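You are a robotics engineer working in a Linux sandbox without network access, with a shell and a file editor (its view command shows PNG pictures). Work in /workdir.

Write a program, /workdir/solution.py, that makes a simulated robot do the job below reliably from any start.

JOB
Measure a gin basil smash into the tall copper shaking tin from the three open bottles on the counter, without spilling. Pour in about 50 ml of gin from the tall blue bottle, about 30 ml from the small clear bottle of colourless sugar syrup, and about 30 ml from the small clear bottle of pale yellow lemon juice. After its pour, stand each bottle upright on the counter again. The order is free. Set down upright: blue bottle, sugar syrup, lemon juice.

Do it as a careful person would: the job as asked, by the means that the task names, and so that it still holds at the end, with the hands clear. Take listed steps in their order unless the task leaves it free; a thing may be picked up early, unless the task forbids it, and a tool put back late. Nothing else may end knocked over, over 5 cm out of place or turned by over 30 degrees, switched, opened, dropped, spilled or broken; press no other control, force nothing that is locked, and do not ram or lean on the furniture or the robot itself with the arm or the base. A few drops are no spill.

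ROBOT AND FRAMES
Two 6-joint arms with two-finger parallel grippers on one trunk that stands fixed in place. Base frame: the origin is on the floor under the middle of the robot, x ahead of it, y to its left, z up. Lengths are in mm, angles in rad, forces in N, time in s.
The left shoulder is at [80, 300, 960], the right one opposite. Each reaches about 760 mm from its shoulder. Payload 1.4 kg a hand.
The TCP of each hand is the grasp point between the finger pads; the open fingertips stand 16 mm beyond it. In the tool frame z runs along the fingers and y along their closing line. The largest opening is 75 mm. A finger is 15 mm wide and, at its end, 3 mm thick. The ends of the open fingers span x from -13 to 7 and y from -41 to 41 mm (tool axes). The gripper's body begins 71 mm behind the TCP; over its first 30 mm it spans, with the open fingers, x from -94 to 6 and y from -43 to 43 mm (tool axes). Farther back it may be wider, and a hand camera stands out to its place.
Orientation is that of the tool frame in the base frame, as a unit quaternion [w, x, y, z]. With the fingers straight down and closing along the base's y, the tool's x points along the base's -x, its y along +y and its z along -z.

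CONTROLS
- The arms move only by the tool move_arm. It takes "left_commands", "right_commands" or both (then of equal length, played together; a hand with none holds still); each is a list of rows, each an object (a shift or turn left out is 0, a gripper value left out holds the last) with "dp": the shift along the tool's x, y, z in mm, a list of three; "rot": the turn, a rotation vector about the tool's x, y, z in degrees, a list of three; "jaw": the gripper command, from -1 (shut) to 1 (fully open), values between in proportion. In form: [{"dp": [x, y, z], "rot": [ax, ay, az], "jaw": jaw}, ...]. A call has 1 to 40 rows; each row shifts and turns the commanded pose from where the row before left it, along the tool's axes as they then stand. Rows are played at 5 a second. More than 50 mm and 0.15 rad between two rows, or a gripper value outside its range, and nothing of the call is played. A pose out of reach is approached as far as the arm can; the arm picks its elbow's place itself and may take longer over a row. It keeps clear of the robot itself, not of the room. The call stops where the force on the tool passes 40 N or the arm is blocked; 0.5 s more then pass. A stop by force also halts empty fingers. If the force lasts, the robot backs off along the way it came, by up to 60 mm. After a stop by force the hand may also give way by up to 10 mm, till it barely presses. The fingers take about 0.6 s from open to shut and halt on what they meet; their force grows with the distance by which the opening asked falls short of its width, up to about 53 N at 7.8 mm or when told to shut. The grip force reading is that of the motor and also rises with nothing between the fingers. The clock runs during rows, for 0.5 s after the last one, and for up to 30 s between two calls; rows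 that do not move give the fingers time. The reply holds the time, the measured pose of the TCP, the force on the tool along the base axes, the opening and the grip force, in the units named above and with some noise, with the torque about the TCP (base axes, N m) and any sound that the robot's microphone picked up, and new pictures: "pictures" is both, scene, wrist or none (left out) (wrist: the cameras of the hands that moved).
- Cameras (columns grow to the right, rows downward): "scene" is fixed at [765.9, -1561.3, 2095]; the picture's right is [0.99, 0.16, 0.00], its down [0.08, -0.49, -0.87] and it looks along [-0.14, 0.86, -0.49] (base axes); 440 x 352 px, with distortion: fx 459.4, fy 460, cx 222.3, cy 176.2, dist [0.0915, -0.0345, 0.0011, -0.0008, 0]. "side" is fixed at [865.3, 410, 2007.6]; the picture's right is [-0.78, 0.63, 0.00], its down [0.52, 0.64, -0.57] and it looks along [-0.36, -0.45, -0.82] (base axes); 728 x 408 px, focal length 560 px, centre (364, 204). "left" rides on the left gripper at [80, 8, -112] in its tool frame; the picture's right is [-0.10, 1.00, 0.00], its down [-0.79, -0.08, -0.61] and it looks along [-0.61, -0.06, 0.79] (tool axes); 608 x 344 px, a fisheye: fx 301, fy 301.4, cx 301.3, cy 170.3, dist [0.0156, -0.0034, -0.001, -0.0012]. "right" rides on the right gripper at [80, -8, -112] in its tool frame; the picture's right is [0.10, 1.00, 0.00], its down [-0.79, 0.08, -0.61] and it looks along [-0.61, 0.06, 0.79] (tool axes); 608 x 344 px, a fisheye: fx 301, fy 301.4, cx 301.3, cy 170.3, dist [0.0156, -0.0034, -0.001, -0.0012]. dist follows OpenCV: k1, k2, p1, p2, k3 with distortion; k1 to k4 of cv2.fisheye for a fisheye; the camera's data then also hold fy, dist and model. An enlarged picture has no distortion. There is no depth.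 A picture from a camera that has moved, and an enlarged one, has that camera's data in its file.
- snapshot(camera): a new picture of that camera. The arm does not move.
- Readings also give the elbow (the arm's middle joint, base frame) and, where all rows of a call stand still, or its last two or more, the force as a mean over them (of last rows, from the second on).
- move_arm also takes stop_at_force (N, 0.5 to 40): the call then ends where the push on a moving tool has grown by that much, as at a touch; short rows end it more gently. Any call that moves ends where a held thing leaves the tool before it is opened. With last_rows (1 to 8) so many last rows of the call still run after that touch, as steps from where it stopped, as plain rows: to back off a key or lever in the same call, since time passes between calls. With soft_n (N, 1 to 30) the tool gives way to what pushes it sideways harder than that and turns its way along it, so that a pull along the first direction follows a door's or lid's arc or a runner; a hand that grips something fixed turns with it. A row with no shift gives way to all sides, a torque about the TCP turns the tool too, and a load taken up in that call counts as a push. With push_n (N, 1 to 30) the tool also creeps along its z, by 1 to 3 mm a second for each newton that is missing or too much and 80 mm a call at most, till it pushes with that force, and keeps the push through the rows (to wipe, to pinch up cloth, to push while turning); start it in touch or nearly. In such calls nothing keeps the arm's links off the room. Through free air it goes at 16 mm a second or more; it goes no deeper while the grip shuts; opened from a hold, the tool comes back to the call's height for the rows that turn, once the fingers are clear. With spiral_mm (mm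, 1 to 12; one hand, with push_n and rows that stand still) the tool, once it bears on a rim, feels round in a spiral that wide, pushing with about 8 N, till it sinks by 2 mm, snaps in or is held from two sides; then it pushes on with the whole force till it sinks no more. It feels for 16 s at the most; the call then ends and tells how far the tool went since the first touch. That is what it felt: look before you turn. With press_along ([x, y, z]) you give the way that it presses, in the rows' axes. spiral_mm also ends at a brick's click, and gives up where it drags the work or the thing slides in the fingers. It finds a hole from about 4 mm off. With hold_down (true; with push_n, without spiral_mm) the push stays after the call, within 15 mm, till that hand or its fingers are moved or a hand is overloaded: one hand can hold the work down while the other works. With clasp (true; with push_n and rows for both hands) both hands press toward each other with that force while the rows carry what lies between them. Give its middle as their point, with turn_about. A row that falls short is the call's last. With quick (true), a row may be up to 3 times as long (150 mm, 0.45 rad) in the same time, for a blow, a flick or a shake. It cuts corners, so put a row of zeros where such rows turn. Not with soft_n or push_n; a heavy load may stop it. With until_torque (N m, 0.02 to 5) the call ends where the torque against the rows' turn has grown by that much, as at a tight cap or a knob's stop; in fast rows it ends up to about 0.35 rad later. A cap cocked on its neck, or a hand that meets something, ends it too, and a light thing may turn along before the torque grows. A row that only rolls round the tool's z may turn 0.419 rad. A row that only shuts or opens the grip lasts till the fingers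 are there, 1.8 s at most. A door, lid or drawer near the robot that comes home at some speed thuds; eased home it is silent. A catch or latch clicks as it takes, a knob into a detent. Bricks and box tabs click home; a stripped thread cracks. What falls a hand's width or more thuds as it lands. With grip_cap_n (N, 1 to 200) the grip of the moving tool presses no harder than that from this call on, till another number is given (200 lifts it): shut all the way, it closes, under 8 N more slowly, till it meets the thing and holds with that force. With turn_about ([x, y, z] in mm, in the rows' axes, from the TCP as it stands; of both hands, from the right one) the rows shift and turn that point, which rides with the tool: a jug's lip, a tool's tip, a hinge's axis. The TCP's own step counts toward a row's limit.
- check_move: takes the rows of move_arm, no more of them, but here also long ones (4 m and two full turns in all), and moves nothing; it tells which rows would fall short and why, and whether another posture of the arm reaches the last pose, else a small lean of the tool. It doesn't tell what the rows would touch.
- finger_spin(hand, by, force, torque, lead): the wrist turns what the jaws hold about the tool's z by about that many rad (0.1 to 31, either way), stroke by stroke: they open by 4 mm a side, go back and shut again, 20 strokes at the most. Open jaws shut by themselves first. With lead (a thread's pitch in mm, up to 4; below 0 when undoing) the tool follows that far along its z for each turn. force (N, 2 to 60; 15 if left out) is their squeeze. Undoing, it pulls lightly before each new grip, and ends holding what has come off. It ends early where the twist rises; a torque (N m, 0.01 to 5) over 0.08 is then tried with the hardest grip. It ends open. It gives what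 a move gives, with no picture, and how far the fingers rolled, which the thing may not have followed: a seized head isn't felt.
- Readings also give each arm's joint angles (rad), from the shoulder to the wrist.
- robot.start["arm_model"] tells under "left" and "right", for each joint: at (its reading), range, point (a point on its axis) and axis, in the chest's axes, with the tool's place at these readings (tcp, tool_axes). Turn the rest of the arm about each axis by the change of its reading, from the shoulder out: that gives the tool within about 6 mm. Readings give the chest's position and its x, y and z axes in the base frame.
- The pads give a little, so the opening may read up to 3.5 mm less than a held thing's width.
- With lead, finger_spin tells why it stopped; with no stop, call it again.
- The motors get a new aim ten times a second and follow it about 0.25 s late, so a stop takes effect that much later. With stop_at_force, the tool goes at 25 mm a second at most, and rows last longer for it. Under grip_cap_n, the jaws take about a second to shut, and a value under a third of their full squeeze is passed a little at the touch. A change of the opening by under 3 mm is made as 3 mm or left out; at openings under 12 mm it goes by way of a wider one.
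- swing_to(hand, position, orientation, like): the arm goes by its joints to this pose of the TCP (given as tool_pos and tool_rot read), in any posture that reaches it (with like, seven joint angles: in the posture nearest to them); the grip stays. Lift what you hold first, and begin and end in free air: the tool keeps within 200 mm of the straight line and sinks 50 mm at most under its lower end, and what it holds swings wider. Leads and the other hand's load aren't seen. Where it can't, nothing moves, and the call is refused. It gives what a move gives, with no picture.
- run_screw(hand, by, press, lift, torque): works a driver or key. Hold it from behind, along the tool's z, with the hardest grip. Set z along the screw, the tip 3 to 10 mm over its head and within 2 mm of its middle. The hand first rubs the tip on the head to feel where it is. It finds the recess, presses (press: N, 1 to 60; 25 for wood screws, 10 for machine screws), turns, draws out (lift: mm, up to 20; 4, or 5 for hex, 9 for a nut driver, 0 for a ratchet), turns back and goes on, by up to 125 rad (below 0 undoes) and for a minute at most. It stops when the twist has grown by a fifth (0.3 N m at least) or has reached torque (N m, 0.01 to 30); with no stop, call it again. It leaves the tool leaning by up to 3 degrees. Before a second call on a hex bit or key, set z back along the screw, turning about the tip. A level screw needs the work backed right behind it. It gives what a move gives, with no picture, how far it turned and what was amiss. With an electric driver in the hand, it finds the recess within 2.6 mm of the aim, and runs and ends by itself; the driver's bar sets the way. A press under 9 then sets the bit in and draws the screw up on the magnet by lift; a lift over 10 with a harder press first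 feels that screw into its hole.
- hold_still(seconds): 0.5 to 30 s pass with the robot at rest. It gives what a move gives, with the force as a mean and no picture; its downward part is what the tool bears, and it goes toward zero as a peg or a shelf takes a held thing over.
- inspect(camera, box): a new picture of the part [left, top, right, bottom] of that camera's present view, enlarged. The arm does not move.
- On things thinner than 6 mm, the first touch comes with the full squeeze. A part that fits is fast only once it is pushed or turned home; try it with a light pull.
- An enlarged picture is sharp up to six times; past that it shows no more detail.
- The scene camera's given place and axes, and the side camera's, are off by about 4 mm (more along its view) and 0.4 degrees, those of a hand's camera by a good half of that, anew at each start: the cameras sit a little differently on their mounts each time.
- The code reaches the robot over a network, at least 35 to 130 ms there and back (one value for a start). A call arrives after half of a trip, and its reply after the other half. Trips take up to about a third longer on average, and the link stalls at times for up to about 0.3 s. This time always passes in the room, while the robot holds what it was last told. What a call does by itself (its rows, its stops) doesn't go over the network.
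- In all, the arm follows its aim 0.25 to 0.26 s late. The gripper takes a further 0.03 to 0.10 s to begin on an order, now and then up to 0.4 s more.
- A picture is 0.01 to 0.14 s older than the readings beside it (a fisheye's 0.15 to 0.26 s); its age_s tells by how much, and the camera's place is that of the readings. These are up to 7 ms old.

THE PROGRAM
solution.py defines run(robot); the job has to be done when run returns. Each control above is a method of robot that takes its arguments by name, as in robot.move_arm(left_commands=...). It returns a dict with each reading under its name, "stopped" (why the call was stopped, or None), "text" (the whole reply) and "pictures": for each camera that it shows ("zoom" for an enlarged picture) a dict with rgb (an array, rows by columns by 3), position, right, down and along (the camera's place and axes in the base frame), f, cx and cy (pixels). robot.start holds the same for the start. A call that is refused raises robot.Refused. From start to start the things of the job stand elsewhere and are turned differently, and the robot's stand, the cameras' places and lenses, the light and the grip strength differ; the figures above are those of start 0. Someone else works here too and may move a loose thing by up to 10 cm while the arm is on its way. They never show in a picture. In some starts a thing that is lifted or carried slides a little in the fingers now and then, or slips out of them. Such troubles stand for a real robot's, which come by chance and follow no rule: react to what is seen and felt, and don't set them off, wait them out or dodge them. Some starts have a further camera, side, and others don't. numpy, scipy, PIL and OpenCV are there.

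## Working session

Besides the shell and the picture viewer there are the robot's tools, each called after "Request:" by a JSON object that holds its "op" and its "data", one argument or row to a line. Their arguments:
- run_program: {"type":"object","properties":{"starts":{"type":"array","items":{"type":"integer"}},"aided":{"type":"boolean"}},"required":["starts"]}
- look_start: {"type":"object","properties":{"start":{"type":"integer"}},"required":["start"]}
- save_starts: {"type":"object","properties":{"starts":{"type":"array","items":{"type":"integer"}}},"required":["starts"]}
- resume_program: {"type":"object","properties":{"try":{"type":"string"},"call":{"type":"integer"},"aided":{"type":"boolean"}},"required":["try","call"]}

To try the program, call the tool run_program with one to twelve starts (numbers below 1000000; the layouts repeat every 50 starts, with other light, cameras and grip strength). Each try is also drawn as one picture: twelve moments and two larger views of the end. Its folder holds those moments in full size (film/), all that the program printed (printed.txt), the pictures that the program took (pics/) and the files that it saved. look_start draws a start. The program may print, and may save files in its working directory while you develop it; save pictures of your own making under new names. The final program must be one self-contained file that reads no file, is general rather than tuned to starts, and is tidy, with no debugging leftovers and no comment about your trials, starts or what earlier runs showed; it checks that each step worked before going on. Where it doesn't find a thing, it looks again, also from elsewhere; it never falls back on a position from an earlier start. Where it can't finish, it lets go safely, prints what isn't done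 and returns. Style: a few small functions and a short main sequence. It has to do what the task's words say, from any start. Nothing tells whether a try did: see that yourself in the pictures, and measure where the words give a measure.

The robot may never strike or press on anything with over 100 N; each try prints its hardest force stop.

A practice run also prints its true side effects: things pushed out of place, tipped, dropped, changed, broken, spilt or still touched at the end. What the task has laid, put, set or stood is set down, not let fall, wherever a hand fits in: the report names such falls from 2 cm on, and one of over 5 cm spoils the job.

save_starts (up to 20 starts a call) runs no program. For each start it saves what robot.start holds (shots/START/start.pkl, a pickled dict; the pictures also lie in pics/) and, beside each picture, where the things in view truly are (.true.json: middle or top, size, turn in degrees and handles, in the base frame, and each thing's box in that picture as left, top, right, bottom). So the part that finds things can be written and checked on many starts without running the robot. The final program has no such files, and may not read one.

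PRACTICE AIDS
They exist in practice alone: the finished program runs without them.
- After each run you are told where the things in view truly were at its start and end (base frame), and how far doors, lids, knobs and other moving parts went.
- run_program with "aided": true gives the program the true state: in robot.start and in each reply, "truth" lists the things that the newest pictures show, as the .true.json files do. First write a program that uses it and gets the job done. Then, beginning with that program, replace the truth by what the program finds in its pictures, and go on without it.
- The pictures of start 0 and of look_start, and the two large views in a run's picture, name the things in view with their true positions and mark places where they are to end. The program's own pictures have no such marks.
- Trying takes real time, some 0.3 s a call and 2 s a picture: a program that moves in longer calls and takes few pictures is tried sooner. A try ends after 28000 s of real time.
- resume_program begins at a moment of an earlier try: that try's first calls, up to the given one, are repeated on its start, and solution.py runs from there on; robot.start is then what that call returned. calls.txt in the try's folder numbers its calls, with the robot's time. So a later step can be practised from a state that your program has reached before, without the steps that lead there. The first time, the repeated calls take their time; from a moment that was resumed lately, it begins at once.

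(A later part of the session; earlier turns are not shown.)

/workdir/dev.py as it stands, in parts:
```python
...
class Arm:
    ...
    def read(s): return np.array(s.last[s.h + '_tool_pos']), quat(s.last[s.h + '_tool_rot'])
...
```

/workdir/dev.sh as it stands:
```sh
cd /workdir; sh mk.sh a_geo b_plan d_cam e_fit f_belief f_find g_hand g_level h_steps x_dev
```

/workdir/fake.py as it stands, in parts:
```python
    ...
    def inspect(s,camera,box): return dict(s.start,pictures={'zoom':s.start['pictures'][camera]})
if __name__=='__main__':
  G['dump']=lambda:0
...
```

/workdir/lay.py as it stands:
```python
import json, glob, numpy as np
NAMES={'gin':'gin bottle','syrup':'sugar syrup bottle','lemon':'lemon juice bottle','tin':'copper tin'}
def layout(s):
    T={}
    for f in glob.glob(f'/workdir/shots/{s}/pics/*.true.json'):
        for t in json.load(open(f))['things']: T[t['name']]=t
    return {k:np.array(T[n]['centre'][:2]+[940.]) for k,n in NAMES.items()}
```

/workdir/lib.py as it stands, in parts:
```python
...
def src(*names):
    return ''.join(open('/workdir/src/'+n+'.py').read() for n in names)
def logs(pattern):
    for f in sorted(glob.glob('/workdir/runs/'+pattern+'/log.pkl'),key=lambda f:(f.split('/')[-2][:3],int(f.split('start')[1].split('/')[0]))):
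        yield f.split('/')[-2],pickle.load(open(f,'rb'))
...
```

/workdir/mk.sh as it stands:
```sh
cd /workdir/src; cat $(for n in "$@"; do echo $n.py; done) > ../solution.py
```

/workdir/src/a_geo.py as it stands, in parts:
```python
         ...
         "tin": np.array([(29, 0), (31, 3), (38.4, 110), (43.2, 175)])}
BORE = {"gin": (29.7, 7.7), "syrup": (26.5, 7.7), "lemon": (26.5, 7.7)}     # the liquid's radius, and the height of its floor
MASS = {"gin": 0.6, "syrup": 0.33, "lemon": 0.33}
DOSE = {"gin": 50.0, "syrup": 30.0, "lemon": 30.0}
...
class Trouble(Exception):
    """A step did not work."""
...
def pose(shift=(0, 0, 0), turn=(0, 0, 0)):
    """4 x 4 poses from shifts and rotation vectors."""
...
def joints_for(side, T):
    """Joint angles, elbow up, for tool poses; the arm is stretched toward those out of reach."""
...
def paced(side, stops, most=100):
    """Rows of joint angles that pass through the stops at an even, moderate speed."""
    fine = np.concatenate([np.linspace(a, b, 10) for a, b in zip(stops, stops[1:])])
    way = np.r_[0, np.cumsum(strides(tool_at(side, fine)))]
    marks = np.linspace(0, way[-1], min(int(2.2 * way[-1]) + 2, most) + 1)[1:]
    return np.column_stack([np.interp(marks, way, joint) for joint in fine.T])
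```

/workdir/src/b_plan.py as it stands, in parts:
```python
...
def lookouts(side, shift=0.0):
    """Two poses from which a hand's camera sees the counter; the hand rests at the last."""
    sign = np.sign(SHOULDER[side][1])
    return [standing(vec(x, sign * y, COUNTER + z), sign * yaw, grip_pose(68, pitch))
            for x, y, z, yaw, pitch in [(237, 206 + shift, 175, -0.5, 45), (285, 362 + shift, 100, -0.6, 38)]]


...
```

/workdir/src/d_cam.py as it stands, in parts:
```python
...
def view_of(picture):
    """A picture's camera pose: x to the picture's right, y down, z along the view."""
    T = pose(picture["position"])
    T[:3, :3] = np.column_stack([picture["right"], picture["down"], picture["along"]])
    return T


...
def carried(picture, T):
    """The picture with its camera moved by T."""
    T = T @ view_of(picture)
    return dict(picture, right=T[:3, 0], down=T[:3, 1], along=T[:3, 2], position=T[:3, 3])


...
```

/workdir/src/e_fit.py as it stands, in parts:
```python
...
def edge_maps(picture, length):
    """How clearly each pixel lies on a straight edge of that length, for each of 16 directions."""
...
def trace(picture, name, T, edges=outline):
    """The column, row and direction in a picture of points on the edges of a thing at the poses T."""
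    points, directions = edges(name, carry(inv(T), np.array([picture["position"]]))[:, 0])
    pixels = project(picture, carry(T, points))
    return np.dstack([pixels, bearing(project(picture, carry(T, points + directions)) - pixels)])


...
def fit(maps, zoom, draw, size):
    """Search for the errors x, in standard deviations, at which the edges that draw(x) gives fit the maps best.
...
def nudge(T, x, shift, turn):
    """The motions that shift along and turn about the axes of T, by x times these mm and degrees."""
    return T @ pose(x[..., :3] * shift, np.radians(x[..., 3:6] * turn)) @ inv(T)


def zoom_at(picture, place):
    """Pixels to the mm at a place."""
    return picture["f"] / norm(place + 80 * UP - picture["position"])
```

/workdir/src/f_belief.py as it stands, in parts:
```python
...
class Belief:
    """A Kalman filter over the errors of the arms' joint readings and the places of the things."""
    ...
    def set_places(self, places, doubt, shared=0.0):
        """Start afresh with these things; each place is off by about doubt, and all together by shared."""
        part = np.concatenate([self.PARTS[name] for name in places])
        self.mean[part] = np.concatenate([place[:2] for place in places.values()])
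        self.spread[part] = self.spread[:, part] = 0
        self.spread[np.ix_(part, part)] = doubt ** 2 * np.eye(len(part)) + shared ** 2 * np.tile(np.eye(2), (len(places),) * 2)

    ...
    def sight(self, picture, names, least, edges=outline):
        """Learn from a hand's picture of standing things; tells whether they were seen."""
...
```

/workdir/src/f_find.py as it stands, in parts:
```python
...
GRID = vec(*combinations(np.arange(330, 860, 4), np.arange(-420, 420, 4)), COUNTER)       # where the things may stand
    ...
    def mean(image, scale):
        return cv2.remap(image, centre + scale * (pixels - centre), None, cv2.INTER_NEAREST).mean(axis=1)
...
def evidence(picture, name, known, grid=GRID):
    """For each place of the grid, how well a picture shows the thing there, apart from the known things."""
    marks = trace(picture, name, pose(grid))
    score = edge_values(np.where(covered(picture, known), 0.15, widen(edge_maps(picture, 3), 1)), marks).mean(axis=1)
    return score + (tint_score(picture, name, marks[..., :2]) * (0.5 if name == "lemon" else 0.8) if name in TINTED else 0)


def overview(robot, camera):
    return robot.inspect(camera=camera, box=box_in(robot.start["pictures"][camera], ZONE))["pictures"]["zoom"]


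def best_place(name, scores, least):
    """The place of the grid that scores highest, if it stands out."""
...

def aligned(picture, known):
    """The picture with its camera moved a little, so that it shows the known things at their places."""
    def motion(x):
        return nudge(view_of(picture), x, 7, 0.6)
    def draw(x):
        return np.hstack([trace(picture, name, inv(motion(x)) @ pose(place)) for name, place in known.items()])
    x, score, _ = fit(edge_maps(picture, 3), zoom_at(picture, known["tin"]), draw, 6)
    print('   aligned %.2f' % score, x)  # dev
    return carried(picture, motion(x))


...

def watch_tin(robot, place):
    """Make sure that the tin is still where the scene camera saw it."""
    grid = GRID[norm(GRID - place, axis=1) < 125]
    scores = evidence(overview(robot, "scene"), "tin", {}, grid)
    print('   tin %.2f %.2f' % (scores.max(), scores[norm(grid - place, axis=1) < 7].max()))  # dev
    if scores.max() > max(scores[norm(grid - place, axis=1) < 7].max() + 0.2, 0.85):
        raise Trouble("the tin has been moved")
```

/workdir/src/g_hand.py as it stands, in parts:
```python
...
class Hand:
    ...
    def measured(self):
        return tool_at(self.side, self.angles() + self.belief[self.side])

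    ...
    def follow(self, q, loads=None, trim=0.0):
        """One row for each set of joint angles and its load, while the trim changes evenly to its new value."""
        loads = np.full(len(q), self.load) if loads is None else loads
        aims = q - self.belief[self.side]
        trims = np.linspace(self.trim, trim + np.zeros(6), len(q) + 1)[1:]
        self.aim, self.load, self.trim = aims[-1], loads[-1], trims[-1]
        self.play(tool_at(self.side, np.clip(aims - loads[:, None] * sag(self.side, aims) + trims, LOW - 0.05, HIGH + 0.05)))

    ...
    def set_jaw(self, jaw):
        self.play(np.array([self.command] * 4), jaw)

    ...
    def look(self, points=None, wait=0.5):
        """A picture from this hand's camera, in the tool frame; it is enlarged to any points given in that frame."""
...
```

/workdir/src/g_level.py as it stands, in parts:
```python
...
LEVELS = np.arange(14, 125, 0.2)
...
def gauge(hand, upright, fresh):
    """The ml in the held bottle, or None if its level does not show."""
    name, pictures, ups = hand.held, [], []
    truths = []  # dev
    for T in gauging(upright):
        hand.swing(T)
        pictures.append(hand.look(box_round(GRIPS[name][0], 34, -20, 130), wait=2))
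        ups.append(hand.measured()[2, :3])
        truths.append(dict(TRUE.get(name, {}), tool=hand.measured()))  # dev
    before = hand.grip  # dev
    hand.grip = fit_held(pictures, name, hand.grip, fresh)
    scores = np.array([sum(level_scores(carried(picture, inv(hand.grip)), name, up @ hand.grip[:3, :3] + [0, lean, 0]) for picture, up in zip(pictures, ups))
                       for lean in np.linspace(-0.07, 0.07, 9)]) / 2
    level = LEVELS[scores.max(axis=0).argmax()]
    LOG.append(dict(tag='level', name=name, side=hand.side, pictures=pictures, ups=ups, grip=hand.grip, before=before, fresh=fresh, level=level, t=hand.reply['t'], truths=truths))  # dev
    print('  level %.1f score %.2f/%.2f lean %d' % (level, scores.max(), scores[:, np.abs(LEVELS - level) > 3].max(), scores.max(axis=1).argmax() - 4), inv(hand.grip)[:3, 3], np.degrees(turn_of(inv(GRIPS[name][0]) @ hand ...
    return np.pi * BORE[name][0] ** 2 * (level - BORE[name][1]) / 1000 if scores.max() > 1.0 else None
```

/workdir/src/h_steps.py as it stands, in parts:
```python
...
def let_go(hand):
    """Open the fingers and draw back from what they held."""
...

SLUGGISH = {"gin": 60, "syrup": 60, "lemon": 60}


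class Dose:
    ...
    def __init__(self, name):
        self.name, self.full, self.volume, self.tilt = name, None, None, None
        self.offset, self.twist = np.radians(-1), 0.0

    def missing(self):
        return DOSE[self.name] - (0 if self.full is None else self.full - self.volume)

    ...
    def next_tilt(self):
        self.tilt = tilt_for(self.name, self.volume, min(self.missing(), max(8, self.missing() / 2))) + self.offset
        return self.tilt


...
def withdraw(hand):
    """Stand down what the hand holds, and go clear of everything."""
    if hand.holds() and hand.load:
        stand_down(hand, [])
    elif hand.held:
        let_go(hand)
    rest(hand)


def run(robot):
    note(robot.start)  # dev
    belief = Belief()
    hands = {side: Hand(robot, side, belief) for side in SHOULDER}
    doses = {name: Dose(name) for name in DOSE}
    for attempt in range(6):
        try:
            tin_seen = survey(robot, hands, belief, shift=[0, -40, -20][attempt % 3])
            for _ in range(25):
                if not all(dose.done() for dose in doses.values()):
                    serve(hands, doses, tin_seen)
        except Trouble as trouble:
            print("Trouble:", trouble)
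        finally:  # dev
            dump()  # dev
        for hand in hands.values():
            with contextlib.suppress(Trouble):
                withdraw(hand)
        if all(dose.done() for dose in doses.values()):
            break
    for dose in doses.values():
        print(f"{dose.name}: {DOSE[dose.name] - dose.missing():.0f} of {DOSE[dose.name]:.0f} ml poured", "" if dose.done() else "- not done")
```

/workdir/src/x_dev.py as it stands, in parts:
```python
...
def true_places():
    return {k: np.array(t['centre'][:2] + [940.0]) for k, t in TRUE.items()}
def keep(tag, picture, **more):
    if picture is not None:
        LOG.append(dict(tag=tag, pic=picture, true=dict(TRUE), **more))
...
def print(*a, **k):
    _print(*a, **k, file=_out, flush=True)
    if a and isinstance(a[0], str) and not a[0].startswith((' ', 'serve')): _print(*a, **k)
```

```bash
cd /workdir; python3 - <<'E'
def sub(f,a,b):
    s=open('src/'+f).read(); assert a in s,(f,a); open('src/'+f,'w').write(s.replace(a,b))
sub('a_geo.py','BORE = {"gin": (29.7, 7.7), "syrup": (26.5, 7.7), "lemon": (26.5, 7.7)}','BORE = {"gin": (29.7, 8.8), "syrup": (26.5, 8.8), "lemon": (26.5, 8.8)}')
s=open('src/f_find.py').read()
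a=s.index('def aligned'); b=s.index('def watch_tin')
s=s[:a]+'''def aligned(picture, known, shift, turn):
    """The picture with its camera moved so that it shows the known things at their places."""
    def motion(x):
        return nudge(view_of(picture), x, shift, turn)
    def draw(x):
        return np.hstack([trace(picture, name, inv(motion(x)) @ pose(place)) for name, place in known.items()])
    x, score, _ = fit(edge_maps(picture, 3), zoom_at(picture, known["tin"]), draw, 6)
    print('   aligned %.2f' % score, x)  # dev
    return dict(carried(picture, motion(x)), score=score)


def locate(fixed, carried_views):
    """Find gin and tin by their colour in the scene camera, align the other views by them, and find the clear bottles in all."""
    known = {name: best_place(name, evidence(fixed[0], name, {}), 0.7) for name in ("gin", "tin")}
    views = [aligned(view, known, 7, 0.6) for view in fixed] + [aligned(view, known, 12, 2.5) for view in carried_views]
    for name in ("lemon", "syrup"):
        scores = [np.float32(evidence(view, name, known)).reshape(len(set(GRID[:, 1])), -1) for view in views if view["score"] > 0.2]
        total = np.mean([cv2.dilate(s, cv2.getStructuringElement(cv2.MORPH_ELLIPSE, (5, 5))) + 0.1 * s for s in scores], axis=0).ravel()
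        known[name] = best_place(name, total * np.all([norm(GRID - place, axis=1) > 60 for place in known.values()], axis=0), 0.2)
    return known


def survey(robot, hands, belief, shift):
    """Look at the counter with all cameras, to learn the things' places and the arms' errors; gives the tin's place in the scene camera."""
    pictures = []
    for hand in hands.values():
        hand.set_jaw(-1)
        for T in lookouts(hand.side, shift):
            hand.follow(paced(hand.side, [hand.aim + belief[hand.side], joints_for(hand.side, T)]))
            pictures.append(hand.look())
        hand.set_jaw(1)
    fixed = [overview(robot, camera) for camera in ("scene", "side") if camera in robot.start["pictures"]]
    keep('survey', fixed, pictures=pictures)  # dev
    places = locate(fixed, map(belief.placed, pictures))
    belief.set_places(places, 4, 12)
    if {picture["side"] for picture in pictures if belief.sight(picture, list(places), 0.18)} != set(hands):
        raise Trouble("a hand's camera did not see the things")
    print('  errors', {k: (v - true_places().get(k, v))[:2] for k, v in belief.places().items()}, np.degrees(belief.mean[:12]))  # dev
    return places["tin"]


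'''+s[b:]
open('src/f_find.py','w').write(s)
E
cat > t10.py <<'E'
# replay all sightings of a run
from lib import *
import time,io,contextlib
from multiprocessing import Pool
cv2.setNumThreads(1)
exec(src('a_geo','b_plan','d_cam','e_fit','f_belief','f_find'))
from lay import layout
def job(a):
  n,L=a; o=io.StringIO()
  with contextlib.redirect_stdout(o):
    P=layout(int(n.split('start')[1])); b=Belief(); print(n); first=True
    for e in L:
        if e['tag']=='survey':
            if not first: break
            first=False
            t=time.time(); pl=locate(e['pic'],map(b.placed,e['pictures'])); print({k:(pl[k]-P[k])[:2] for k in pl},time.time()-t)
            b.set_places(pl,4,12)
            for p in e['pictures']: b.sight(p,list(pl),.18); print({k:b[k]-P[k][:2] for k in pl},np.degrees(b.mean[:12]))
        if e['tag'] in('stand','near'):
            k=e['name']; T=np.array(e['true'][k]['centre'][:2]+[940.]); s=e['pic']['side']
            pl=b.places()[k]
            if norm(pl-T)>35: pl=e['place']
            b.set_places({k:pl},12 if e['tag']=='stand' else 6)
            b.sight(e['pic'],[k],.28,outline if e['tag']=='stand' else close_outline)
            print('      ',e['tag'],b[k]-T[:2],np.degrees(b[s]))
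  return o.getvalue().replace('\n      ','  ').replace('array','')
if __name__=='__main__': print('\n'.join(Pool(2).map(job,list(logs(sys.argv[1])))))
E
python3 t10.py '038*'
```

```text
038_start5
  find gin 1.02 0.77
  find tin 1.04 0.86
   aligned 0.45 [ 0.2  0.3  1.   0.1 -0.2 -0.3]
   aligned 0.59 [ 0.3 -0.2  0.8  0.8 -0.  -0.8]
   aligned 0.21 [ 0.7  0.6 -1.2  0.7 -0.8  0.9]
   aligned 0.33 [ 0.6 -0.  -2.1 -0.3 -0.5  0.1]
   aligned 0.41 [ 0.6  0.3 -0.5 -1.1  0.9 -0.9]
   aligned 0.32 [-0.3  0.6 -1.3 -0.4  0.8 -1.9]
  find lemon 0.59 0.35
  find syrup 0.36 0.17
{'gin': ([-7.,  9.]), 'tin': ([-6., 11.]), 'lemon': ([-9., 13.]), 'syrup': ([-3.,  7.])} 33.830122232437134
   sight left ['gin', 'tin', 'lemon', 'syrup'] 0.23 |x| 1.4
{'gin': ([-0.8,  8.6]), 'tin': ([-0.4, 10. ]), 'lemon': ([-3.9, 10.9]), 'syrup': ([3.3, 6.5])} [-0.1 -0.1  0.   1.2 -0.5  2.7  0.   0.   0.   0.   0.   0. ]
   sight left ['gin', 'tin', 'lemon', 'syrup'] 0.24 |x| 2.3
{'gin': ([-1. ,  3.8]), 'tin': ([-4.4,  3.3]), 'lemon': ([-6.7,  4.9]), 'syrup': ([-0.1,  0.1])} [ 0.4 -0.2 -0.1  1.3  0.6  3.4  0.  -0.  -0.  -0.  -0.   0. ]
   sight right ['gin', 'tin', 'lemon', 'syrup'] 0.34 |x| 1.6
{'gin': ([1. , 2.9]), 'tin': ([-3.2,  3.5]), 'lemon': ([-5.5,  5.1]), 'syrup': ([0.8, 0.7])} [ 0.4 -0.1 -0.1  1.2  0.6  3.3  0.3 -0.5 -0.3 -1.6 -0.9 -2.4]
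   sight right ['gin', 'tin', 'lemon', 'syrup'] 0.29 |x| 1.9
{'gin': ([3., 3.]), 'tin': ([-1.3,  4.1]), 'lemon': ([-3.1,  5.6]), 'syrup': ([3.5, 0.7])} [ 0.5 -0.  -0.1  1.   0.6  3.2  0.6 -0.4 -0.  -2.  -0.4 -2.5]
   sight right ['gin'] 0.53 |x| 0.7   stand [8.3 1.2] [ 0.6 -0.4 -0.  -2.  -0.5 -2.6]
   sight right ['gin'] 0.55 |x| 0.5   near [7.9 1.1] [ 0.6 -0.3 -0.  -2.  -0.5 -2.7]
   sight right ['gin'] 0.47 |x| 1.2   stand [8.2 4.1] [ 0.7 -0.3 -0.1 -2.  -0.4 -2.6]
   sight right ['syrup'] 0.48 |x| 0.9   stand [5.4 1.1] [ 0.7 -0.3 -0.1 -2.  -0.4 -2.5]
   sight right ['syrup'] 0.46 |x| 0.9   near [6.5 0.4] [ 0.7 -0.3 -0.1 -2.  -0.4 -2.5]
   sight right ['syrup'] 0.57 |x| 1.2   stand [6.3 3.2] [ 0.7 -0.3 -0.2 -2.  -0.4 -2.4]
   sight left ['lemon'] 0.46 |x| 1.2   stand [-3.7  5.8] [ 0.7  0.3 -0.1  0.9  0.7  3.5]
   sight left ['lemon'] 0.40 |x| 0.8   near [-1.7  5.1] [0.7 0.3 0.  0.8 0.8 3.5]
   sight left ['lemon'] 0.42 |x| 1.7   stand [ 3.8 -2.1] [0.7 0.1 0.2 0.7 0.8 3.6]
   sight left ['lemon'] 0.64 |x| 0.9   stand [-1.   4.1] [0.7 0.2 0.1 0.8 0.8 3.7]
   sight left ['lemon'] 0.52 |x| 0.8   near [-0.3  6.4] [0.6 0.2 0.1 0.8 0.8 3.6]

038_start9
  find gin 1.07 0.77
  find tin 1.27 0.88
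   aligned 0.52 [ 1.3  0.4 -0.7  0.4 -0.9  0.1]
   aligned 0.51 [ 2.  -0.1 -0.2  0.1 -1.  -1.6]
   aligned 0.36 [-0.8  1.3 -1.3 -0.6  0.1  0. ]
   aligned 0.33 [-0.4  0.8 -1.6 -0.5  0.4  1.3]
   aligned 0.33 [-0.8  0.4 -0.3  0.8  0.9 -1.6]
   aligned 0.37 [-0.4  0.1  0.6  0.3  1.  -0.3]
  find lemon 0.57 0.32
  find syrup 0.33 0.24
{'gin': ([-1.,  0.]), 'tin': ([-1.,  4.]), 'lemon': ([-1.,  3.]), 'syrup': ([ 1., -3.])} 33.25952100753784
   sight left ['gin', 'tin', 'lemon', 'syrup'] 0.31 |x| 1.7
{'gin': ([7.5, 4.2]), 'tin': ([6.1, 4.8]), 'lemon': ([6.3, 3.8]), 'syrup': ([9.8, 0.1])} [-0.1 -0.5 -0.3 -1.3  0.1  0.3 -0.  -0.   0.   0.   0.   0. ]
   sight left ['gin', 'tin', 'lemon', 'syrup'] 0.28 |x| 1.6
{'gin': ([6.5, 0.9]), 'tin': ([ 3. , -0.1]), 'lemon': ([ 3.8, -0.7]), 'syrup': ([ 6.8, -4.4])} [ 0.3 -0.4 -0.4 -1.3  0.9  0.7  0.  -0.  -0.  -0.  -0.   0. ]
   sight right ['gin', 'tin', 'lemon', 'syrup'] 0.27 |x| 1.7
{'gin': ([5.4, 1.5]), 'tin': ([ 2.8, -0.5]), 'lemon': ([ 2.9, -0.6]), 'syrup': ([ 4.9, -2.9])} [ 0.4 -0.4 -0.4 -1.3  0.9  0.8  0.   0.2  0.1  1.   0.9 -3. ]
   sight right ['gin', 'tin', 'lemon', 'syrup'] 0.32 |x| 2.3
{'gin': ([1.9, 0.3]), 'tin': ([-1., -3.]), 'lemon': ([ 0.5, -3.3]), 'syrup': ([-0.2, -4. ])} [ 0.2 -0.6 -0.3 -1.1  1.   0.9  0.   0.3 -0.1  1.6  0.6 -2.4]
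   sight left ['gin'] 0.46 |x| 2.0   stand [11.1 -2.9] [ 0.2 -0.7 -0.2 -1.1  1.   0.9]
   sight left ['gin'] 0.58 |x| 1.4   near [11.5 -2.3] [ 0.1 -0.6 -0.1 -1.3  1.   0.9]
   sight left ['gin'] 0.39 |x| 0.7   stand [12.6 -2.7] [ 0.1 -0.5 -0.2 -1.3  1.   0.9]
   sight left ['syrup'] 0.53 |x| 1.7   stand [ 9.5 -2.9] [ 0.  -0.2 -0.3 -1.4  1.   0.9]
   sight left ['syrup'] 0.50 |x| 1.5   near [10.5 -3.2] [-0.   0.1 -0.4 -1.6  1.   0.9]
   sight left ['syrup'] 0.51 |x| 1.8   stand [11.  -6.1] [ 0.   0.3 -0.4 -1.6  1.1  1. ]
   sight left ['lemon'] 0.54 |x| 1.4   stand [10.5 -6.4] [ 0.1  0.2 -0.4 -1.6  1.2  1. ]
   sight left ['lemon'] 0.44 |x| 1.5   near [10.6 -5.3] [ 0.   0.1 -0.3 -1.6  1.2  1.1]
   sight left ['lemon'] 0.54 |x| 0.7   stand [11.3 -4.1] [ 0.1  0.1 -0.3 -1.6  1.2  1.1]
   sight left ['lemon'] 0.53 |x| 0.4   stand [11.  -5.5] [ 0.1  0.1 -0.4 -1.6  1.2  1.1]
   sight left ['lemon'] 0.46 |x| 1.8   near [10.4 -5. ] [ 0.1  0.1 -0.3 -1.6  1.2  1.1]
   sight left ['lemon'] 0.54 |x| 0.7   stand [10.9 -4.4] [ 0.1  0.1 -0.4 -1.6  1.2  1.1]
   sight left ['lemon'] 0.53 |x| 0.7   stand [10.6 -6.4] [ 0.1  0.1 -0.3 -1.6  1.2  1.1]
   sight left ['lemon'] 0.45 |x| 2.4   near [ 8.8 -3.4] [ 0.   0.1 -0.4 -1.6  1.2  1.1]
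   sight left ['lemon'] 0.52 |x| 0.7   stand [10.8 -4.8] [ 0.   0.1 -0.4 -1.6  1.2  1.1]
```

```bash
cd /workdir; python3 - <<'E'
def sub(f,a,b):
    s=open('src/'+f).read(); assert a in s,(f,a); open('src/'+f,'w').write(s.replace(a,b))
sub('h_steps.py','''SLUGGISH = {"gin": 60, "syrup": 60, "lemon": 60}''','''SLUGGISH = {"gin": 60, "syrup": 60, "lemon": 60}
HEAD_START = {"gin": -1.5, "syrup": 1.5, "lemon": 1.2}''')
sub('h_steps.py','np.radians(-1), 0.0','np.radians(HEAD_START[name]), 0.0')
sub('h_steps.py','min(self.missing(), max(8, self.missing() / 2))','self.missing() if self.missing() < 11 else 0.6 * self.missing()')
sub('h_steps.py','''    elif hand.held:
        let_go(hand)''','''    elif min(norm(hand.measured()[:2, 3] - hand.belief[name]) for name in DOSE) < 80:
        let_go(hand)''')
sub('h_steps.py','''        finally:  # dev
''','''        finally:  # dev
            print(' cpu', time.process_time())  # dev
''')
sub('g_level.py','if scores.max() > 1.0 else None','if scores.max() > 1.22 * scores[:, np.abs(LEVELS - level) > 3].max() else None')
E
sh dev.sh
```

```text
(no output)
```

Request:
{"op": "run_program", "data": {
  "starts": [1,2,3,4,6,7,8,10,11,12,13,14],
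  "aided": true
}}

```text
start 1: the program ran to its end; ended at 493 s after 206 calls; force stops 0; side effects: none; picture: runs/039_start1/film.png
truly, at the start (base frame, mm): gin bottle middle [465.0, -115.0, 1080.0], turned 143.0 degrees; copper tin middle [594.0, -28.0, 1028.0], turned -2.0 degrees; mixing counter top [690.0, -500.0, 940.0], turned -90.0 degrees; sugar syrup bottle middle [526.0, -280.0, 1038.0], turned 173.0 degrees; lemon juice bottle middle [575.0, 296.0, 1038.0], turned 105.0 degrees; lemon juicer middle [690.0, 380.0, 973.0], turned -90.0 degrees; double rocks glass middle [650.0, -410.0, 1014.0], turned -90.0 degrees; spring strainer middle [450.0, -852.0, 950.0], turned -90.0 degrees
truly, at the end (base frame, mm): gin bottle middle [462.0, -117.0, 1080.0], turned 156.0 degrees; copper tin middle [594.0, -28.0, 1028.0], turned -2.0 degrees; mixing counter top [690.0, -500.0, 940.0], turned -90.0 degrees; sugar syrup bottle middle [508.0, -277.0, 1038.0], turned 163.0 degrees; lemon juice bottle middle [575.0, 294.0, 1038.0], turned 110.0 degrees; double rocks glass middle [650.0, -410.0, 1014.0], turned -90.0 degrees; lemon juicer middle [690.0, 380.0, 973.0], turned -90.0 degrees; drip grate top [668.0, -485.0, 962.0], turned -90.0 degrees
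truly, parts that move: top counter drawer slides from 0 (shut) to 400 (open) mm: 0 at the start, 0 to 0 on the way, 0 at the end
gin: 71 of 50 ml poured 
syrup: 29 of 30 ml poured 
lemon: 28 of 30 ml poured

start 2: the program ran to its end; ended at 493 s after 211 calls; force stops 0; side effects: none; picture: runs/039_start2/film.png
truly, at the start (base frame, mm): gin bottle middle [478.0, -34.0, 1080.0], turned 3.0 degrees; copper tin middle [686.0, 64.0, 1028.0], turned -178.0 degrees; mixing counter top [740.0, -500.0, 940.0], turned -90.0 degrees; sugar syrup bottle middle [510.0, -162.0, 1038.0], turned 52.0 degrees; lemon juice bottle middle [546.0, 211.0, 1038.0], turned 58.0 degrees; lemon juicer middle [740.0, 380.0, 973.0], turned -90.0 degrees
truly, at the end (base frame, mm): gin bottle middle [443.0, 294.0, 1080.0], turned 37.0 degrees; copper tin middle [686.0, 64.0, 1028.0], turned -178.0 degrees; mixing counter top [740.0, -500.0, 940.0], turned -90.0 degrees; sugar syrup bottle middle [509.0, -158.0, 1038.0], turned 58.0 degrees; lemon juice bottle middle [539.0, 205.0, 1038.0], turned 56.0 degrees; double rocks glass middle [700.0, -410.0, 1014.0], turned -90.0 degrees
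gin: 54 of 50 ml poured 
syrup: 28 of 30 ml poured 
lemon: 28 of 30 ml poured

start 3: the program ran to its end; ended at 554 s after 233 calls; force stops 0; side effects: none; picture: runs/039_start3/film.png
truly, at the start (base frame, mm): gin bottle middle [416.0, -59.0, 1080.0], turned 152.0 degrees; copper tin middle [579.0, 87.0, 1028.0], turned 3.0 degrees; sugar syrup bottle middle [590.0, -219.0, 1038.0], turned -103.0 degrees; lemon juice bottle middle [526.0, 282.0, 1038.0], turned -22.0 degrees; lemon juicer middle [690.0, 380.0, 973.0], turned -90.0 degrees; double rocks glass middle [650.0, -410.0, 1014.0], turned -90.0 degrees; spring strainer middle [450.0, -852.0, 950.0], turned -90.0 degrees
truly, at the end (base frame, mm): gin bottle middle [451.0, -94.0, 1080.0], turned 156.0 degrees; copper tin middle [579.0, 87.0, 1028.0], turned 3.0 degrees; mixing counter top [690.0, -500.0, 940.0], turned -90.0 degrees; sugar syrup bottle middle [582.0, -210.0, 1038.0], turned -143.0 degrees; lemon juice bottle middle [525.0, 282.0, 1038.0], turned -25.0 degrees; double rocks glass middle [650.0, -410.0, 1014.0], turned -90.0 degrees; lemon juicer middle [690.0, 380.0, 973.0], turned -90.0 degrees; drip grate top [668.0, -485.0, 962.0], turned -90.0 degrees
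gin: 67 of 50 ml poured 
syrup: 30 of 30 ml poured 
lemon: 31 of 30 ml poured

start 4: the program ran to its end; ended at 807 s after 307 calls; force stops 0; side effects: none; picture: runs/039_start4/film.png
truly, at the start (base frame, mm): gin bottle middle [447.0, -38.0, 1080.0], turned -165.0 degrees; copper tin middle [592.0, 89.0, 1028.0], turned -60.0 degrees; sugar syrup bottle middle [679.0, -82.0, 1038.0], turned 139.0 degrees; lemon juice bottle middle [680.0, 205.0, 1038.0], turned -100.0 degrees; spring strainer middle [500.0, -802.0, 950.0], turned -90.0 degrees
truly, at the end (base frame, mm): gin bottle middle [447.0, -83.0, 1080.0], turned -174.0 degrees; copper tin middle [592.0, 89.0, 1028.0], turned -60.0 degrees; sugar syrup bottle middle [686.0, -81.0, 1038.0], turned 142.0 degrees; lemon juice bottle middle [667.0, 195.0, 1038.0], turned 169.0 degrees; double rocks glass middle [700.0, -360.0, 1014.0], turned -90.0 degrees
gin: 49 of 50 ml poured 
syrup: 31 of 30 ml poured 
lemon: 29 of 30 ml poured

start 6: the program ran to its end; ended at 539 s after 227 calls; force stops 0; side effects: none; picture: runs/039_start6/film.png
truly, at the start (base frame, mm): gin bottle middle [417.0, 98.0, 1080.0], turned -75.0 degrees; copper tin middle [716.0, -72.0, 1028.0], turned -73.0 degrees; mixing counter top [740.0, -500.0, 940.0], turned -90.0 degrees; sugar syrup bottle middle [532.0, -237.0, 1038.0], turned 38.0 degrees; lemon juice bottle middle [689.0, 102.0, 1038.0], turned -124.0 degrees; lemon juicer middle [740.0, 380.0, 973.0], turned -90.0 degrees
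truly, at the end (base frame, mm): gin bottle middle [416.0, 96.0, 1080.0], turned -76.0 degrees; copper tin middle [719.0, -72.0, 1028.0], turned -84.0 degrees; mixing counter top [740.0, -500.0, 940.0], turned -90.0 degrees; sugar syrup bottle middle [536.0, -232.0, 1038.0], turned 36.0 degrees; lemon juice bottle middle [529.0, -21.0, 1038.0], turned -140.0 degrees; double rocks glass middle [700.0, -410.0, 1014.0], turned -90.0 degrees
gin: 54 of 50 ml poured 
syrup: 33 of 30 ml poured 
lemon: 31 of 30 ml poured

start 7: the program ran to its end; ended at 654 s after 262 calls; force stops 0; side effects: none; picture: runs/039_start7/film.png
truly, at the start (base frame, mm): gin bottle middle [479.0, 122.0, 1080.0], turned -92.0 degrees; copper tin middle [608.0, 32.0, 1028.0], turned 84.0 degrees; mixing counter top [740.0, -450.0, 940.0], turned -90.0 degrees; sugar syrup bottle middle [514.0, -119.0, 1038.0], turned 84.0 degrees; lemon juice bottle middle [657.0, 150.0, 1038.0], turned -2.0 degrees; spring strainer middle [500.0, -802.0, 950.0], turned -90.0 degrees
truly, at the end (base frame, mm): gin bottle middle [450.0, 76.0, 1080.0], turned 144.0 degrees; copper tin middle [608.0, 32.0, 1028.0], turned 84.0 degrees; mixing counter top [740.0, -450.0, 940.0], turned -90.0 degrees; sugar syrup bottle middle [511.0, -120.0, 1038.0], turned 88.0 degrees; lemon juice bottle middle [660.0, 145.0, 1038.0], turned -6.0 degrees; double rocks glass middle [700.0, -360.0, 1014.0], turned -90.0 degrees
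gin: 50 of 50 ml poured 
syrup: 30 of 30 ml poured 
lemon: 30 of 30 ml poured

start 8: the program ran to its end; ended at 399 s after 168 calls; force stops 0; side effects: none; picture: runs/039_start8/film.png
truly, at the start (base frame, mm): gin bottle middle [481.0, -104.0, 1080.0], turned 103.0 degrees; copper tin middle [694.0, 23.0, 1028.0], turned -127.0 degrees; mixing counter top [740.0, -500.0, 940.0], turned -90.0 degrees; sugar syrup bottle middle [672.0, -153.0, 1038.0], turned 5.0 degrees; lemon juice bottle middle [572.0, 129.0, 1038.0], turned -31.0 degrees; lemon juicer middle [740.0, 380.0, 973.0], turned -90.0 degrees
truly, at the end (base frame, mm): gin bottle middle [447.0, 59.0, 1080.0], turned 113.0 degrees; copper tin middle [694.0, 23.0, 1028.0], turned -127.0 degrees; mixing counter top [740.0, -500.0, 940.0], turned -90.0 degrees; sugar syrup bottle middle [671.0, -151.0, 1038.0], turned -9.0 degrees; lemon juice bottle middle [573.0, 123.0, 1038.0], turned -26.0 degrees; double rocks glass middle [700.0, -410.0, 1014.0], turned -90.0 degrees
gin: 56 of 50 ml poured 
syrup: 28 of 30 ml poured 
lemon: 36 of 30 ml poured

start 10: the program ran to its end; ended at 6960 s after 2489 calls; force stops 0; side effects: spilled 11 ml or g; gin f8 was dropped, not set down; something was spilt; picture: runs/039_start10/film.png
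truly, at the start (base frame, mm): gin bottle middle [557.0, -58.0, 1080.0], turned -60.0 degrees; copper tin middle [568.0, 61.0, 1028.0], turned -8.0 degrees; sugar syrup bottle middle [594.0, -167.0, 1038.0], turned -88.0 degrees; lemon juice bottle middle [627.0, 199.0, 1038.0], turned 44.0 degrees; spring strainer middle [450.0, -802.0, 950.0], turned -90.0 degrees; lemon juicer middle [690.0, 430.0, 973.0], turned -90.0 degrees; double rocks glass middle [650.0, -360.0, 1014.0], turned -90.0 degrees; shaker tin middle [675.0, -525.0, 1050.0], turned -90.0 degrees
truly, at the end (base frame, mm): gin bottle middle [502.0, -86.0, 1080.0], turned -32.0 degrees; copper tin middle [568.0, 61.0, 1028.0], turned -8.0 degrees; sugar syrup bottle middle [594.0, -167.0, 1038.0], turned -88.0 degrees; lemon juice bottle middle [627.0, 199.0, 1038.0], turned 44.0 degrees; double rocks glass middle [650.0, -360.0, 1014.0], turned -90.0 degrees; drip grate top [668.0, -435.0, 962.0], turned -90.0 degrees; shaker tin middle [675.0, -525.0, 1050.0], turned -90.0 degrees; small shaker tin middle [675.0, -525.0, 1183.0], turned -90.0 degrees
Trouble: stopped in row 12 (right hand): the held thing left the tool; the commanded pose is now the measured one
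Trouble: stopped in row 25 (left hand): the arm was blocked; the commanded pose is now the measured one
Trouble: stopped in row 12 (left hand): the held thing left the tool; the commanded pose is now the measured one
gin: -269 of 50 ml poured - not done
syrup: 0 of 30 ml poured - not done
lemon: 0 of 30 ml poured - not done

start 11: the program ran to its end; ended at 560 s after 241 calls; force stops 0; side effects: none; picture: runs/039_start11/film.png
truly, at the start (base frame, mm): gin bottle middle [436.0, -9.0, 1080.0], turned -103.0 degrees; copper tin middle [591.0, 21.0, 1028.0], turned -91.0 degrees; mixing counter top [690.0, -500.0, 940.0], turned -90.0 degrees; sugar syrup bottle middle [494.0, -117.0, 1038.0], turned -57.0 degrees; lemon juice bottle middle [474.0, 210.0, 1038.0], turned 16.0 degrees; lemon juicer middle [690.0, 380.0, 973.0], turned -90.0 degrees; double rocks glass middle [650.0, -410.0, 1014.0], turned -90.0 degrees; spring strainer middle [450.0, -852.0, 950.0], turned -90.0 degrees; drip grate top [668.0, -485.0, 962.0], turned -90.0 degrees
truly, at the end (base frame, mm): gin bottle middle [432.0, -6.0, 1080.0], turned -106.0 degrees; copper tin middle [591.0, 21.0, 1028.0], turned -91.0 degrees; mixing counter top [690.0, -500.0, 940.0], turned -90.0 degrees; sugar syrup bottle middle [484.0, -124.0, 1038.0], turned -140.0 degrees; lemon juice bottle middle [477.0, 209.0, 1038.0], turned 11.0 degrees; double rocks glass middle [650.0, -410.0, 1014.0], turned -90.0 degrees; lemon juicer middle [690.0, 380.0, 973.0], turned -90.0 degrees; drip grate top [668.0, -485.0, 962.0], turned -90.0 degrees
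gin: 49 of 50 ml poured 
syrup: 30 of 30 ml poured 
lemon: 32 of 30 ml poured

start 12: the program ran to its end; ended at 456 s after 194 calls; force stops 0; side effects: none; picture: runs/039_start12/film.png
truly, at the start (base frame, mm): gin bottle middle [472.0, -117.0, 1080.0], turned -87.0 degrees; copper tin middle [717.0, 38.0, 1028.0], turned -55.0 degrees; mixing counter top [740.0, -550.0, 940.0], turned -90.0 degrees; sugar syrup bottle middle [620.0, -103.0, 1038.0], turned 136.0 degrees; lemon juice bottle middle [646.0, 199.0, 1038.0], turned 127.0 degrees; lemon juicer middle [740.0, 330.0, 973.0], turned -90.0 degrees
truly, at the end (base frame, mm): gin bottle middle [471.0, -112.0, 1080.0], turned -90.0 degrees; copper tin middle [717.0, 38.0, 1028.0], turned -55.0 degrees; mixing counter top [740.0, -550.0, 940.0], turned -90.0 degrees; sugar syrup bottle middle [626.0, -101.0, 1038.0], turned 143.0 degrees; lemon juice bottle middle [641.0, 190.0, 1038.0], turned 125.0 degrees; double rocks glass middle [700.0, -460.0, 1014.0], turned -90.0 degrees
gin: 49 of 50 ml poured 
syrup: 30 of 30 ml poured 
lemon: 29 of 30 ml poured

start 13: the program ran to its end; ended at 903 s after 371 calls; force stops 0; side effects: none; picture: runs/039_start13/film.png
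truly, at the start (base frame, mm): gin bottle middle [424.0, -193.0, 1080.0], turned -109.0 degrees; copper tin middle [453.0, -8.0, 1028.0], turned -170.0 degrees; mixing counter top [690.0, -550.0, 940.0], turned -90.0 degrees; sugar syrup bottle middle [612.0, -198.0, 1038.0], turned -38.0 degrees; lemon juice bottle middle [539.0, 165.0, 1038.0], turned -160.0 degrees; double rocks glass middle [650.0, -460.0, 1014.0], turned -90.0 degrees; drip grate top [668.0, -535.0, 962.0], turned -90.0 degrees
truly, at the end (base frame, mm): gin bottle middle [427.0, -192.0, 1080.0], turned -103.0 degrees; copper tin middle [453.0, -8.0, 1028.0], turned -170.0 degrees; mixing counter top [690.0, -550.0, 940.0], turned -90.0 degrees; sugar syrup bottle middle [516.0, -324.0, 1038.0], turned -159.0 degrees; lemon juice bottle middle [533.0, 167.0, 1038.0], turned -172.0 degrees; double rocks glass middle [650.0, -460.0, 1014.0], turned -90.0 degrees; lemon juicer middle [690.0, 330.0, 973.0], turned -90.0 degrees
gin: 53 of 50 ml poured 
syrup: 30 of 30 ml poured 
lemon: 30 of 30 ml poured

start 14: the program ran to its end; ended at 451 s after 193 calls; force stops 0; side effects: none; picture: runs/039_start14/film.png
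truly, at the start (base frame, mm): gin bottle middle [587.0, -9.0, 1080.0], turned 102.0 degrees; copper tin middle [712.0, -22.0, 1028.0], turned 167.0 degrees; mixing counter top [740.0, -500.0, 940.0], turned -90.0 degrees; sugar syrup bottle middle [579.0, -196.0, 1038.0], turned -145.0 degrees; lemon juice bottle middle [562.0, 227.0, 1038.0], turned -144.0 degrees; lemon juicer middle [740.0, 380.0, 973.0], turned -90.0 degrees
truly, at the end (base frame, mm): gin bottle middle [588.0, -14.0, 1080.0], turned 111.0 degrees; copper tin middle [712.0, -22.0, 1028.0], turned 167.0 degrees; mixing counter top [740.0, -500.0, 940.0], turned -90.0 degrees; sugar syrup bottle middle [575.0, -195.0, 1038.0], turned -145.0 degrees; lemon juice bottle middle [557.0, 226.0, 1038.0], turned 153.0 degrees; double rocks glass middle [700.0, -410.0, 1014.0], turned -90.0 degrees
gin: 55 of 50 ml poured 
syrup: 31 of 30 ml poured 
lemon: 29 of 30 ml poured
```

```bash
cd /workdir; for s in 1 2 3 4 6 7 8 11 12 13 14; do echo -n "$s: "; grep ' cpu' runs/039_start$s/dev.txt | tr '\n' ' '; python3 -c "
import os;d='runs/039_start$s/';print(round((os.path.getmtime(d+'dev.txt')-os.path.getmtime(d+'solution.py'))/60,1))"; done; head -70 runs/039_start10/dev.txt | cut -c1-170 | grep -v '^   aligned\|^   tin'; wc -l runs/039_start10/dev.txt
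```

```text
1:  cpu 147.680945002 25.2
2:  cpu 136.849086578 23.7
3:  cpu 174.524752597 25.6
4:  cpu 229.054530931 31.6
6:  cpu 143.39904781 24.7
7:  cpu 195.432647841 28.3
8:  cpu 114.550870757 20.2
11:  cpu 164.805755434 26.2
12:  cpu 124.782713967 23.5
13:  cpu 240.590888305 32.2
14:  cpu 123.550035988 21.2
  find gin 1.15 0.77
  find tin 0.99 0.81
  find lemon 0.58 0.37
  find syrup 0.35 0.19
   sight left ['gin', 'tin', 'lemon', 'syrup'] 0.33 |x| 3.3
   sight left ['gin', 'tin', 'lemon', 'syrup'] 0.26 |x| 1.9
   sight right ['gin', 'tin', 'lemon', 'syrup'] 0.33 |x| 1.9
   sight right ['gin', 'tin', 'lemon', 'syrup'] 0.32 |x| 2.1
  errors {'gin': array([ 9.6, -4.3]), 'syrup': array([ 8.1, -6.6]), 'lemon': array([ 9.4, -2.4]), 'tin': array([10.5, -2.2])} [ 0.5 -0.7 -0.5 -3.   1.9  3.3 -0.7 -0.1 -0.
serve gin right 18 57 t 25.9
   sight right ['gin'] 0.49 |x| 1.4
  look gin right [-1.2  2. ] err [ 8.5 -2.3] [-0.7  0.  -0.3 -1.9 -1.3 -0.1]
   sight right ['gin'] 0.59 |x| 1.2
  look gin right [-1.6 -0.5] err [ 6.9 -2.9] [-0.8  0.2 -0.3 -2.  -1.3 -0.2]
  gap 64.1
  lip [ -9.1  13.2 220. ] -90.0 tin err [11.  -2.1]
   note 77.8 stopped in row 12 (right hand): the held thing left the tool; the commanded pose is now the measured one
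Trouble: stopped in row 12 (right hand): the held thing left the tool; the commanded pose is now the measured one
 cpu 47.51222842
  find gin 1.02 0.71
  find tin 0.94 0.67
  find lemon 0.6 0.4
  find syrup 0.35 0.18
   sight left ['gin', 'tin', 'lemon', 'syrup'] 0.31 |x| 2.1
   sight left ['gin', 'tin', 'lemon', 'syrup'] 0.29 |x| 2.2
   sight right ['gin', 'tin', 'lemon', 'syrup'] 0.32 |x| 2.0
   sight right ['gin', 'tin', 'lemon', 'syrup'] 0.30 |x| 1.7
  errors {'gin': array([11.4, -5. ]), 'syrup': array([ 9.6, -7.3]), 'lemon': array([12.5, -5.9]), 'tin': array([11.2, -5.6])} [ 0.4 -0.6 -0.6 -3.1  2.   3.2 -0.9  0.3 -0.
serve gin right 18 57 t 111.5
   sight right ['gin'] 0.48 |x| 1.0
  look gin right [-3.3  0.2] err [ 8.1 -4.9] [-0.9  0.3 -0.4 -2.  -1.3 -0.3]
   sight right ['gin'] 0.51 |x| 0.9
  look gin right [-2.7 -0.4] err [ 5.4 -5.2] [-1.   0.4 -0.5 -2.  -1.3 -0.3]
  gap 63.8
  lip [ -9.   13.2 220. ] -90.0 tin err [11.4 -5.6]
   held 0.31 [-1.9  0.2 -1.6 -0.1  1.4  0. ] [ 5.2 50.6  0.4  2.4  1.1  0. ]
  level 24.6 score 1.85/0.69 lean -1 [ 7.9 -0.5 60.5] [0.  2.1 0. ] [54.4, 60.4]
   held 0.26 [-1.   0.3 -1.3  0.1  1.1  0. ] [0.4 1.9 2.2 0.3 1.4 0. ]
  level 107.6 score 0.64/0.58 lean -4 [ 8.2 -0.6 66.1] [ 0.   3.8 -0. ] [59.7, 66.7]
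 put gin [0. 0.]
   sight right ['gin'] 0.43 |x| 3.8
  look gin right [23.2  3.6] err [-0.4 -2.6] [-0.9  0.2 -0.3 -2.  -1.2 -0.3]
serve gin left 18 57 t 99.8
   sight left ['gin'] 0.44 |x| 3.0
  look gin left [27.1 -2.2] err [26.8 -4.9] [ 0.4 -0.4 -0.5 -3.1  2.1  3.5]
   sight left ['gin'] 0.55 |x| 2.3
  look gin left [-4.7  1.6] err [22.1 -3.3] [ 0.4 -0.1 -0.6 -3.3  2.1  3.5]
  gap 64.7
  lip [ -6.8 -14.5 220. ] 90.0 tin err [11.3 -6.6]
   held 0.46 [ 2.6 -0.5  1.6 -1.5  1.3  0. ] [  5.9  41.  108.3   2.3   5.7   0. ]
  level 15.6 score 1.72/0.63 lean 0 [-2.6  1.4 52.1] [-1.1  2.  -0. ] [2.5, -2.5]
  TIP gin vol 43.8 over 10.52 offset -1.50 got 24.9
   held 0.45 [ 2.7 -0.7  0.3 -0.7  0.6  0. ] [ 0.4  1.6 95.6  0.2  4.2  0. ]
  level 57.0 score 0.67/0.62 lean -1 [-2.9  1.5 52.2] [-1.1  2.7 -0. ] [2.5, -2.8]
 put gin [-45.1 -24.7]
   sight left ['gin'] 0.44 |x| 2.1
1220 runs/039_start10/dev.txt
```

```bash
cd /workdir; sed -n '/^serve/,$p' runs/039_start10/dev.txt | grep 'serve\|level\|TIP\|note\|gap\|put' | cut -c1-130 | head -50; sed -n '18,45p' runs/039_start10/calls.txt | cut -c1-150; ls runs/039_start10/pics | head -30 | tr '\n' ' '
```

```text
serve gin right 18 57 t 25.9
  gap 64.1
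   note 77.8 stopped in row 12 (right hand): the held thing left the tool; the commanded pose is now the measured one
serve gin right 18 57 t 111.5
  gap 63.8
  level 24.6 score 1.85/0.69 lean -1 [ 7.9 -0.5 60.5] [0.  2.1 0. ] [54.4, 60.4]
  level 107.6 score 0.64/0.58 lean -4 [ 8.2 -0.6 66.1] [ 0.   3.8 -0. ] [59.7, 66.7]
 put gin [0. 0.]
serve gin left 18 57 t 99.8
  gap 64.7
  level 15.6 score 1.72/0.63 lean 0 [-2.6  1.4 52.1] [-1.1  2.  -0. ] [2.5, -2.5]
  TIP gin vol 43.8 over 10.52 offset -1.50 got 24.9
  level 57.0 score 0.67/0.62 lean -1 [-2.9  1.5 52.2] [-1.1  2.7 -0. ] [2.5, -2.8]
 put gin [-45.1 -24.7]
serve gin right 18 57 t 233.7
  gap 64.4
  level 122.6 score 0.60/0.60 lean 3 [ 3.3 -0.4 58.6] [0.7 1.8 0. ] [-2.2, 4.0]
 put gin [0. 0.]
serve gin right 18 57 t 401.5
  gap 61.9
  level 123.4 score 0.69/0.68 lean -3 [ 3.3 -0.2 57.1] [ 0.4  1.1 -0. ] [-3.0, 3.3]
 put gin [0. 0.]
serve gin right 18 57 t 474.6
  gap 61.9
  level 123.4 score 0.71/0.63 lean -4 [ 4.6 -0.8 57.4] [-0.   2.1 -0. ] [-3.1, 4.3]
 put gin [0. 0.]
serve gin right 18 57 t 548.9
  gap 64.4
  level 63.4 score 0.61/0.61 lean 0 [ 3.5 -0.4 57.4] [0.6 2.4 0. ] [-2.2, 4.7]
 put gin [0. 0.]
serve gin right 18 57 t 620.7
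  gap 62.2
  level 120.0 score 0.64/0.63 lean 3 [ 2.2 -0.2 56. ] [0.4 1.5 0. ] [-2.5, 4.1]
 put gin [0. 0.]
serve gin left 18 57 t 332.6
  gap 63.8
  level 59.4 score 0.65/0.65 lean 0 [-2.6  1.2 54.6] [-0.4  1.2  0. ] [1.6, -3.4]
 put gin [0. 0.]
serve gin left 18 57 t 770.5
  gap 62.4
  level 14.8 score 0.70/0.68 lean 0 [-2.9  0.9 56.4] [-0.1  0.4 -0. ] [0.3, -3.8]
 put gin [-0.6  2.2]
serve gin left 18 57 t 838.7
  gap 63.3
  level 40.6 score 0.67/0.65 lean 3 [ 4.   1.6 64. ] [-0.3  0.3 -0. ] [52.6, 48.3]
 put gin [0. 0.]
serve gin right 18 57 t 701.9
  gap 64.4
  level 124.0 score 0.65/0.62 lean -4 [ 3.1 -0.4 55.9] [0.6 2.2 0. ] [-2.9, 5.0]
 put gin [-1.4 11.8]
18 25.9 s move_arm
19 26.0 s inspect
20 26.1 s inspect
21 60.1 s move_arm
22 61.2 s hold_still
23 61.2 s inspect
24 64.5 s move_arm
25 65.5 s move_arm
26 66.6 s hold_still
27 66.7 s inspect
28 70.6 s move_arm
29 71.6 s move_arm
30 72.6 s move_arm
31 74.2 s move_arm
32 77.8 s move_arm
33 79.4 s hold_still
34 80.1 s swing_to
35 81.7 s move_arm
36 83.3 s move_arm
37 84.7 s move_arm
38 88.4 s move_arm
39 90.1 s move_arm
40 93.1 s move_arm
41 94.2 s hold_still
42 94.3 s snapshot
43 96.9 s move_arm
44 98.0 s hold_still
45 98.0 s snapshot
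000_left.json 000_left.png 000_right.json 000_right.png 000_scene.json 000_scene.png 000_side.json 000_side.png 007_left.json 007_left.png 010_left.json 010_left.png 017_right.json 017_right.png 020_right.json 020_right.png 023_zoom.json 023_zoom.png 024_zoom.json 024_zoom.png 028_zoom.json 028_zoom.png 033_zoom.json 033_zoom.png 053_left.json 053_left.png 056_left.json 056_left.png 063_right.json 063_right.png 
```

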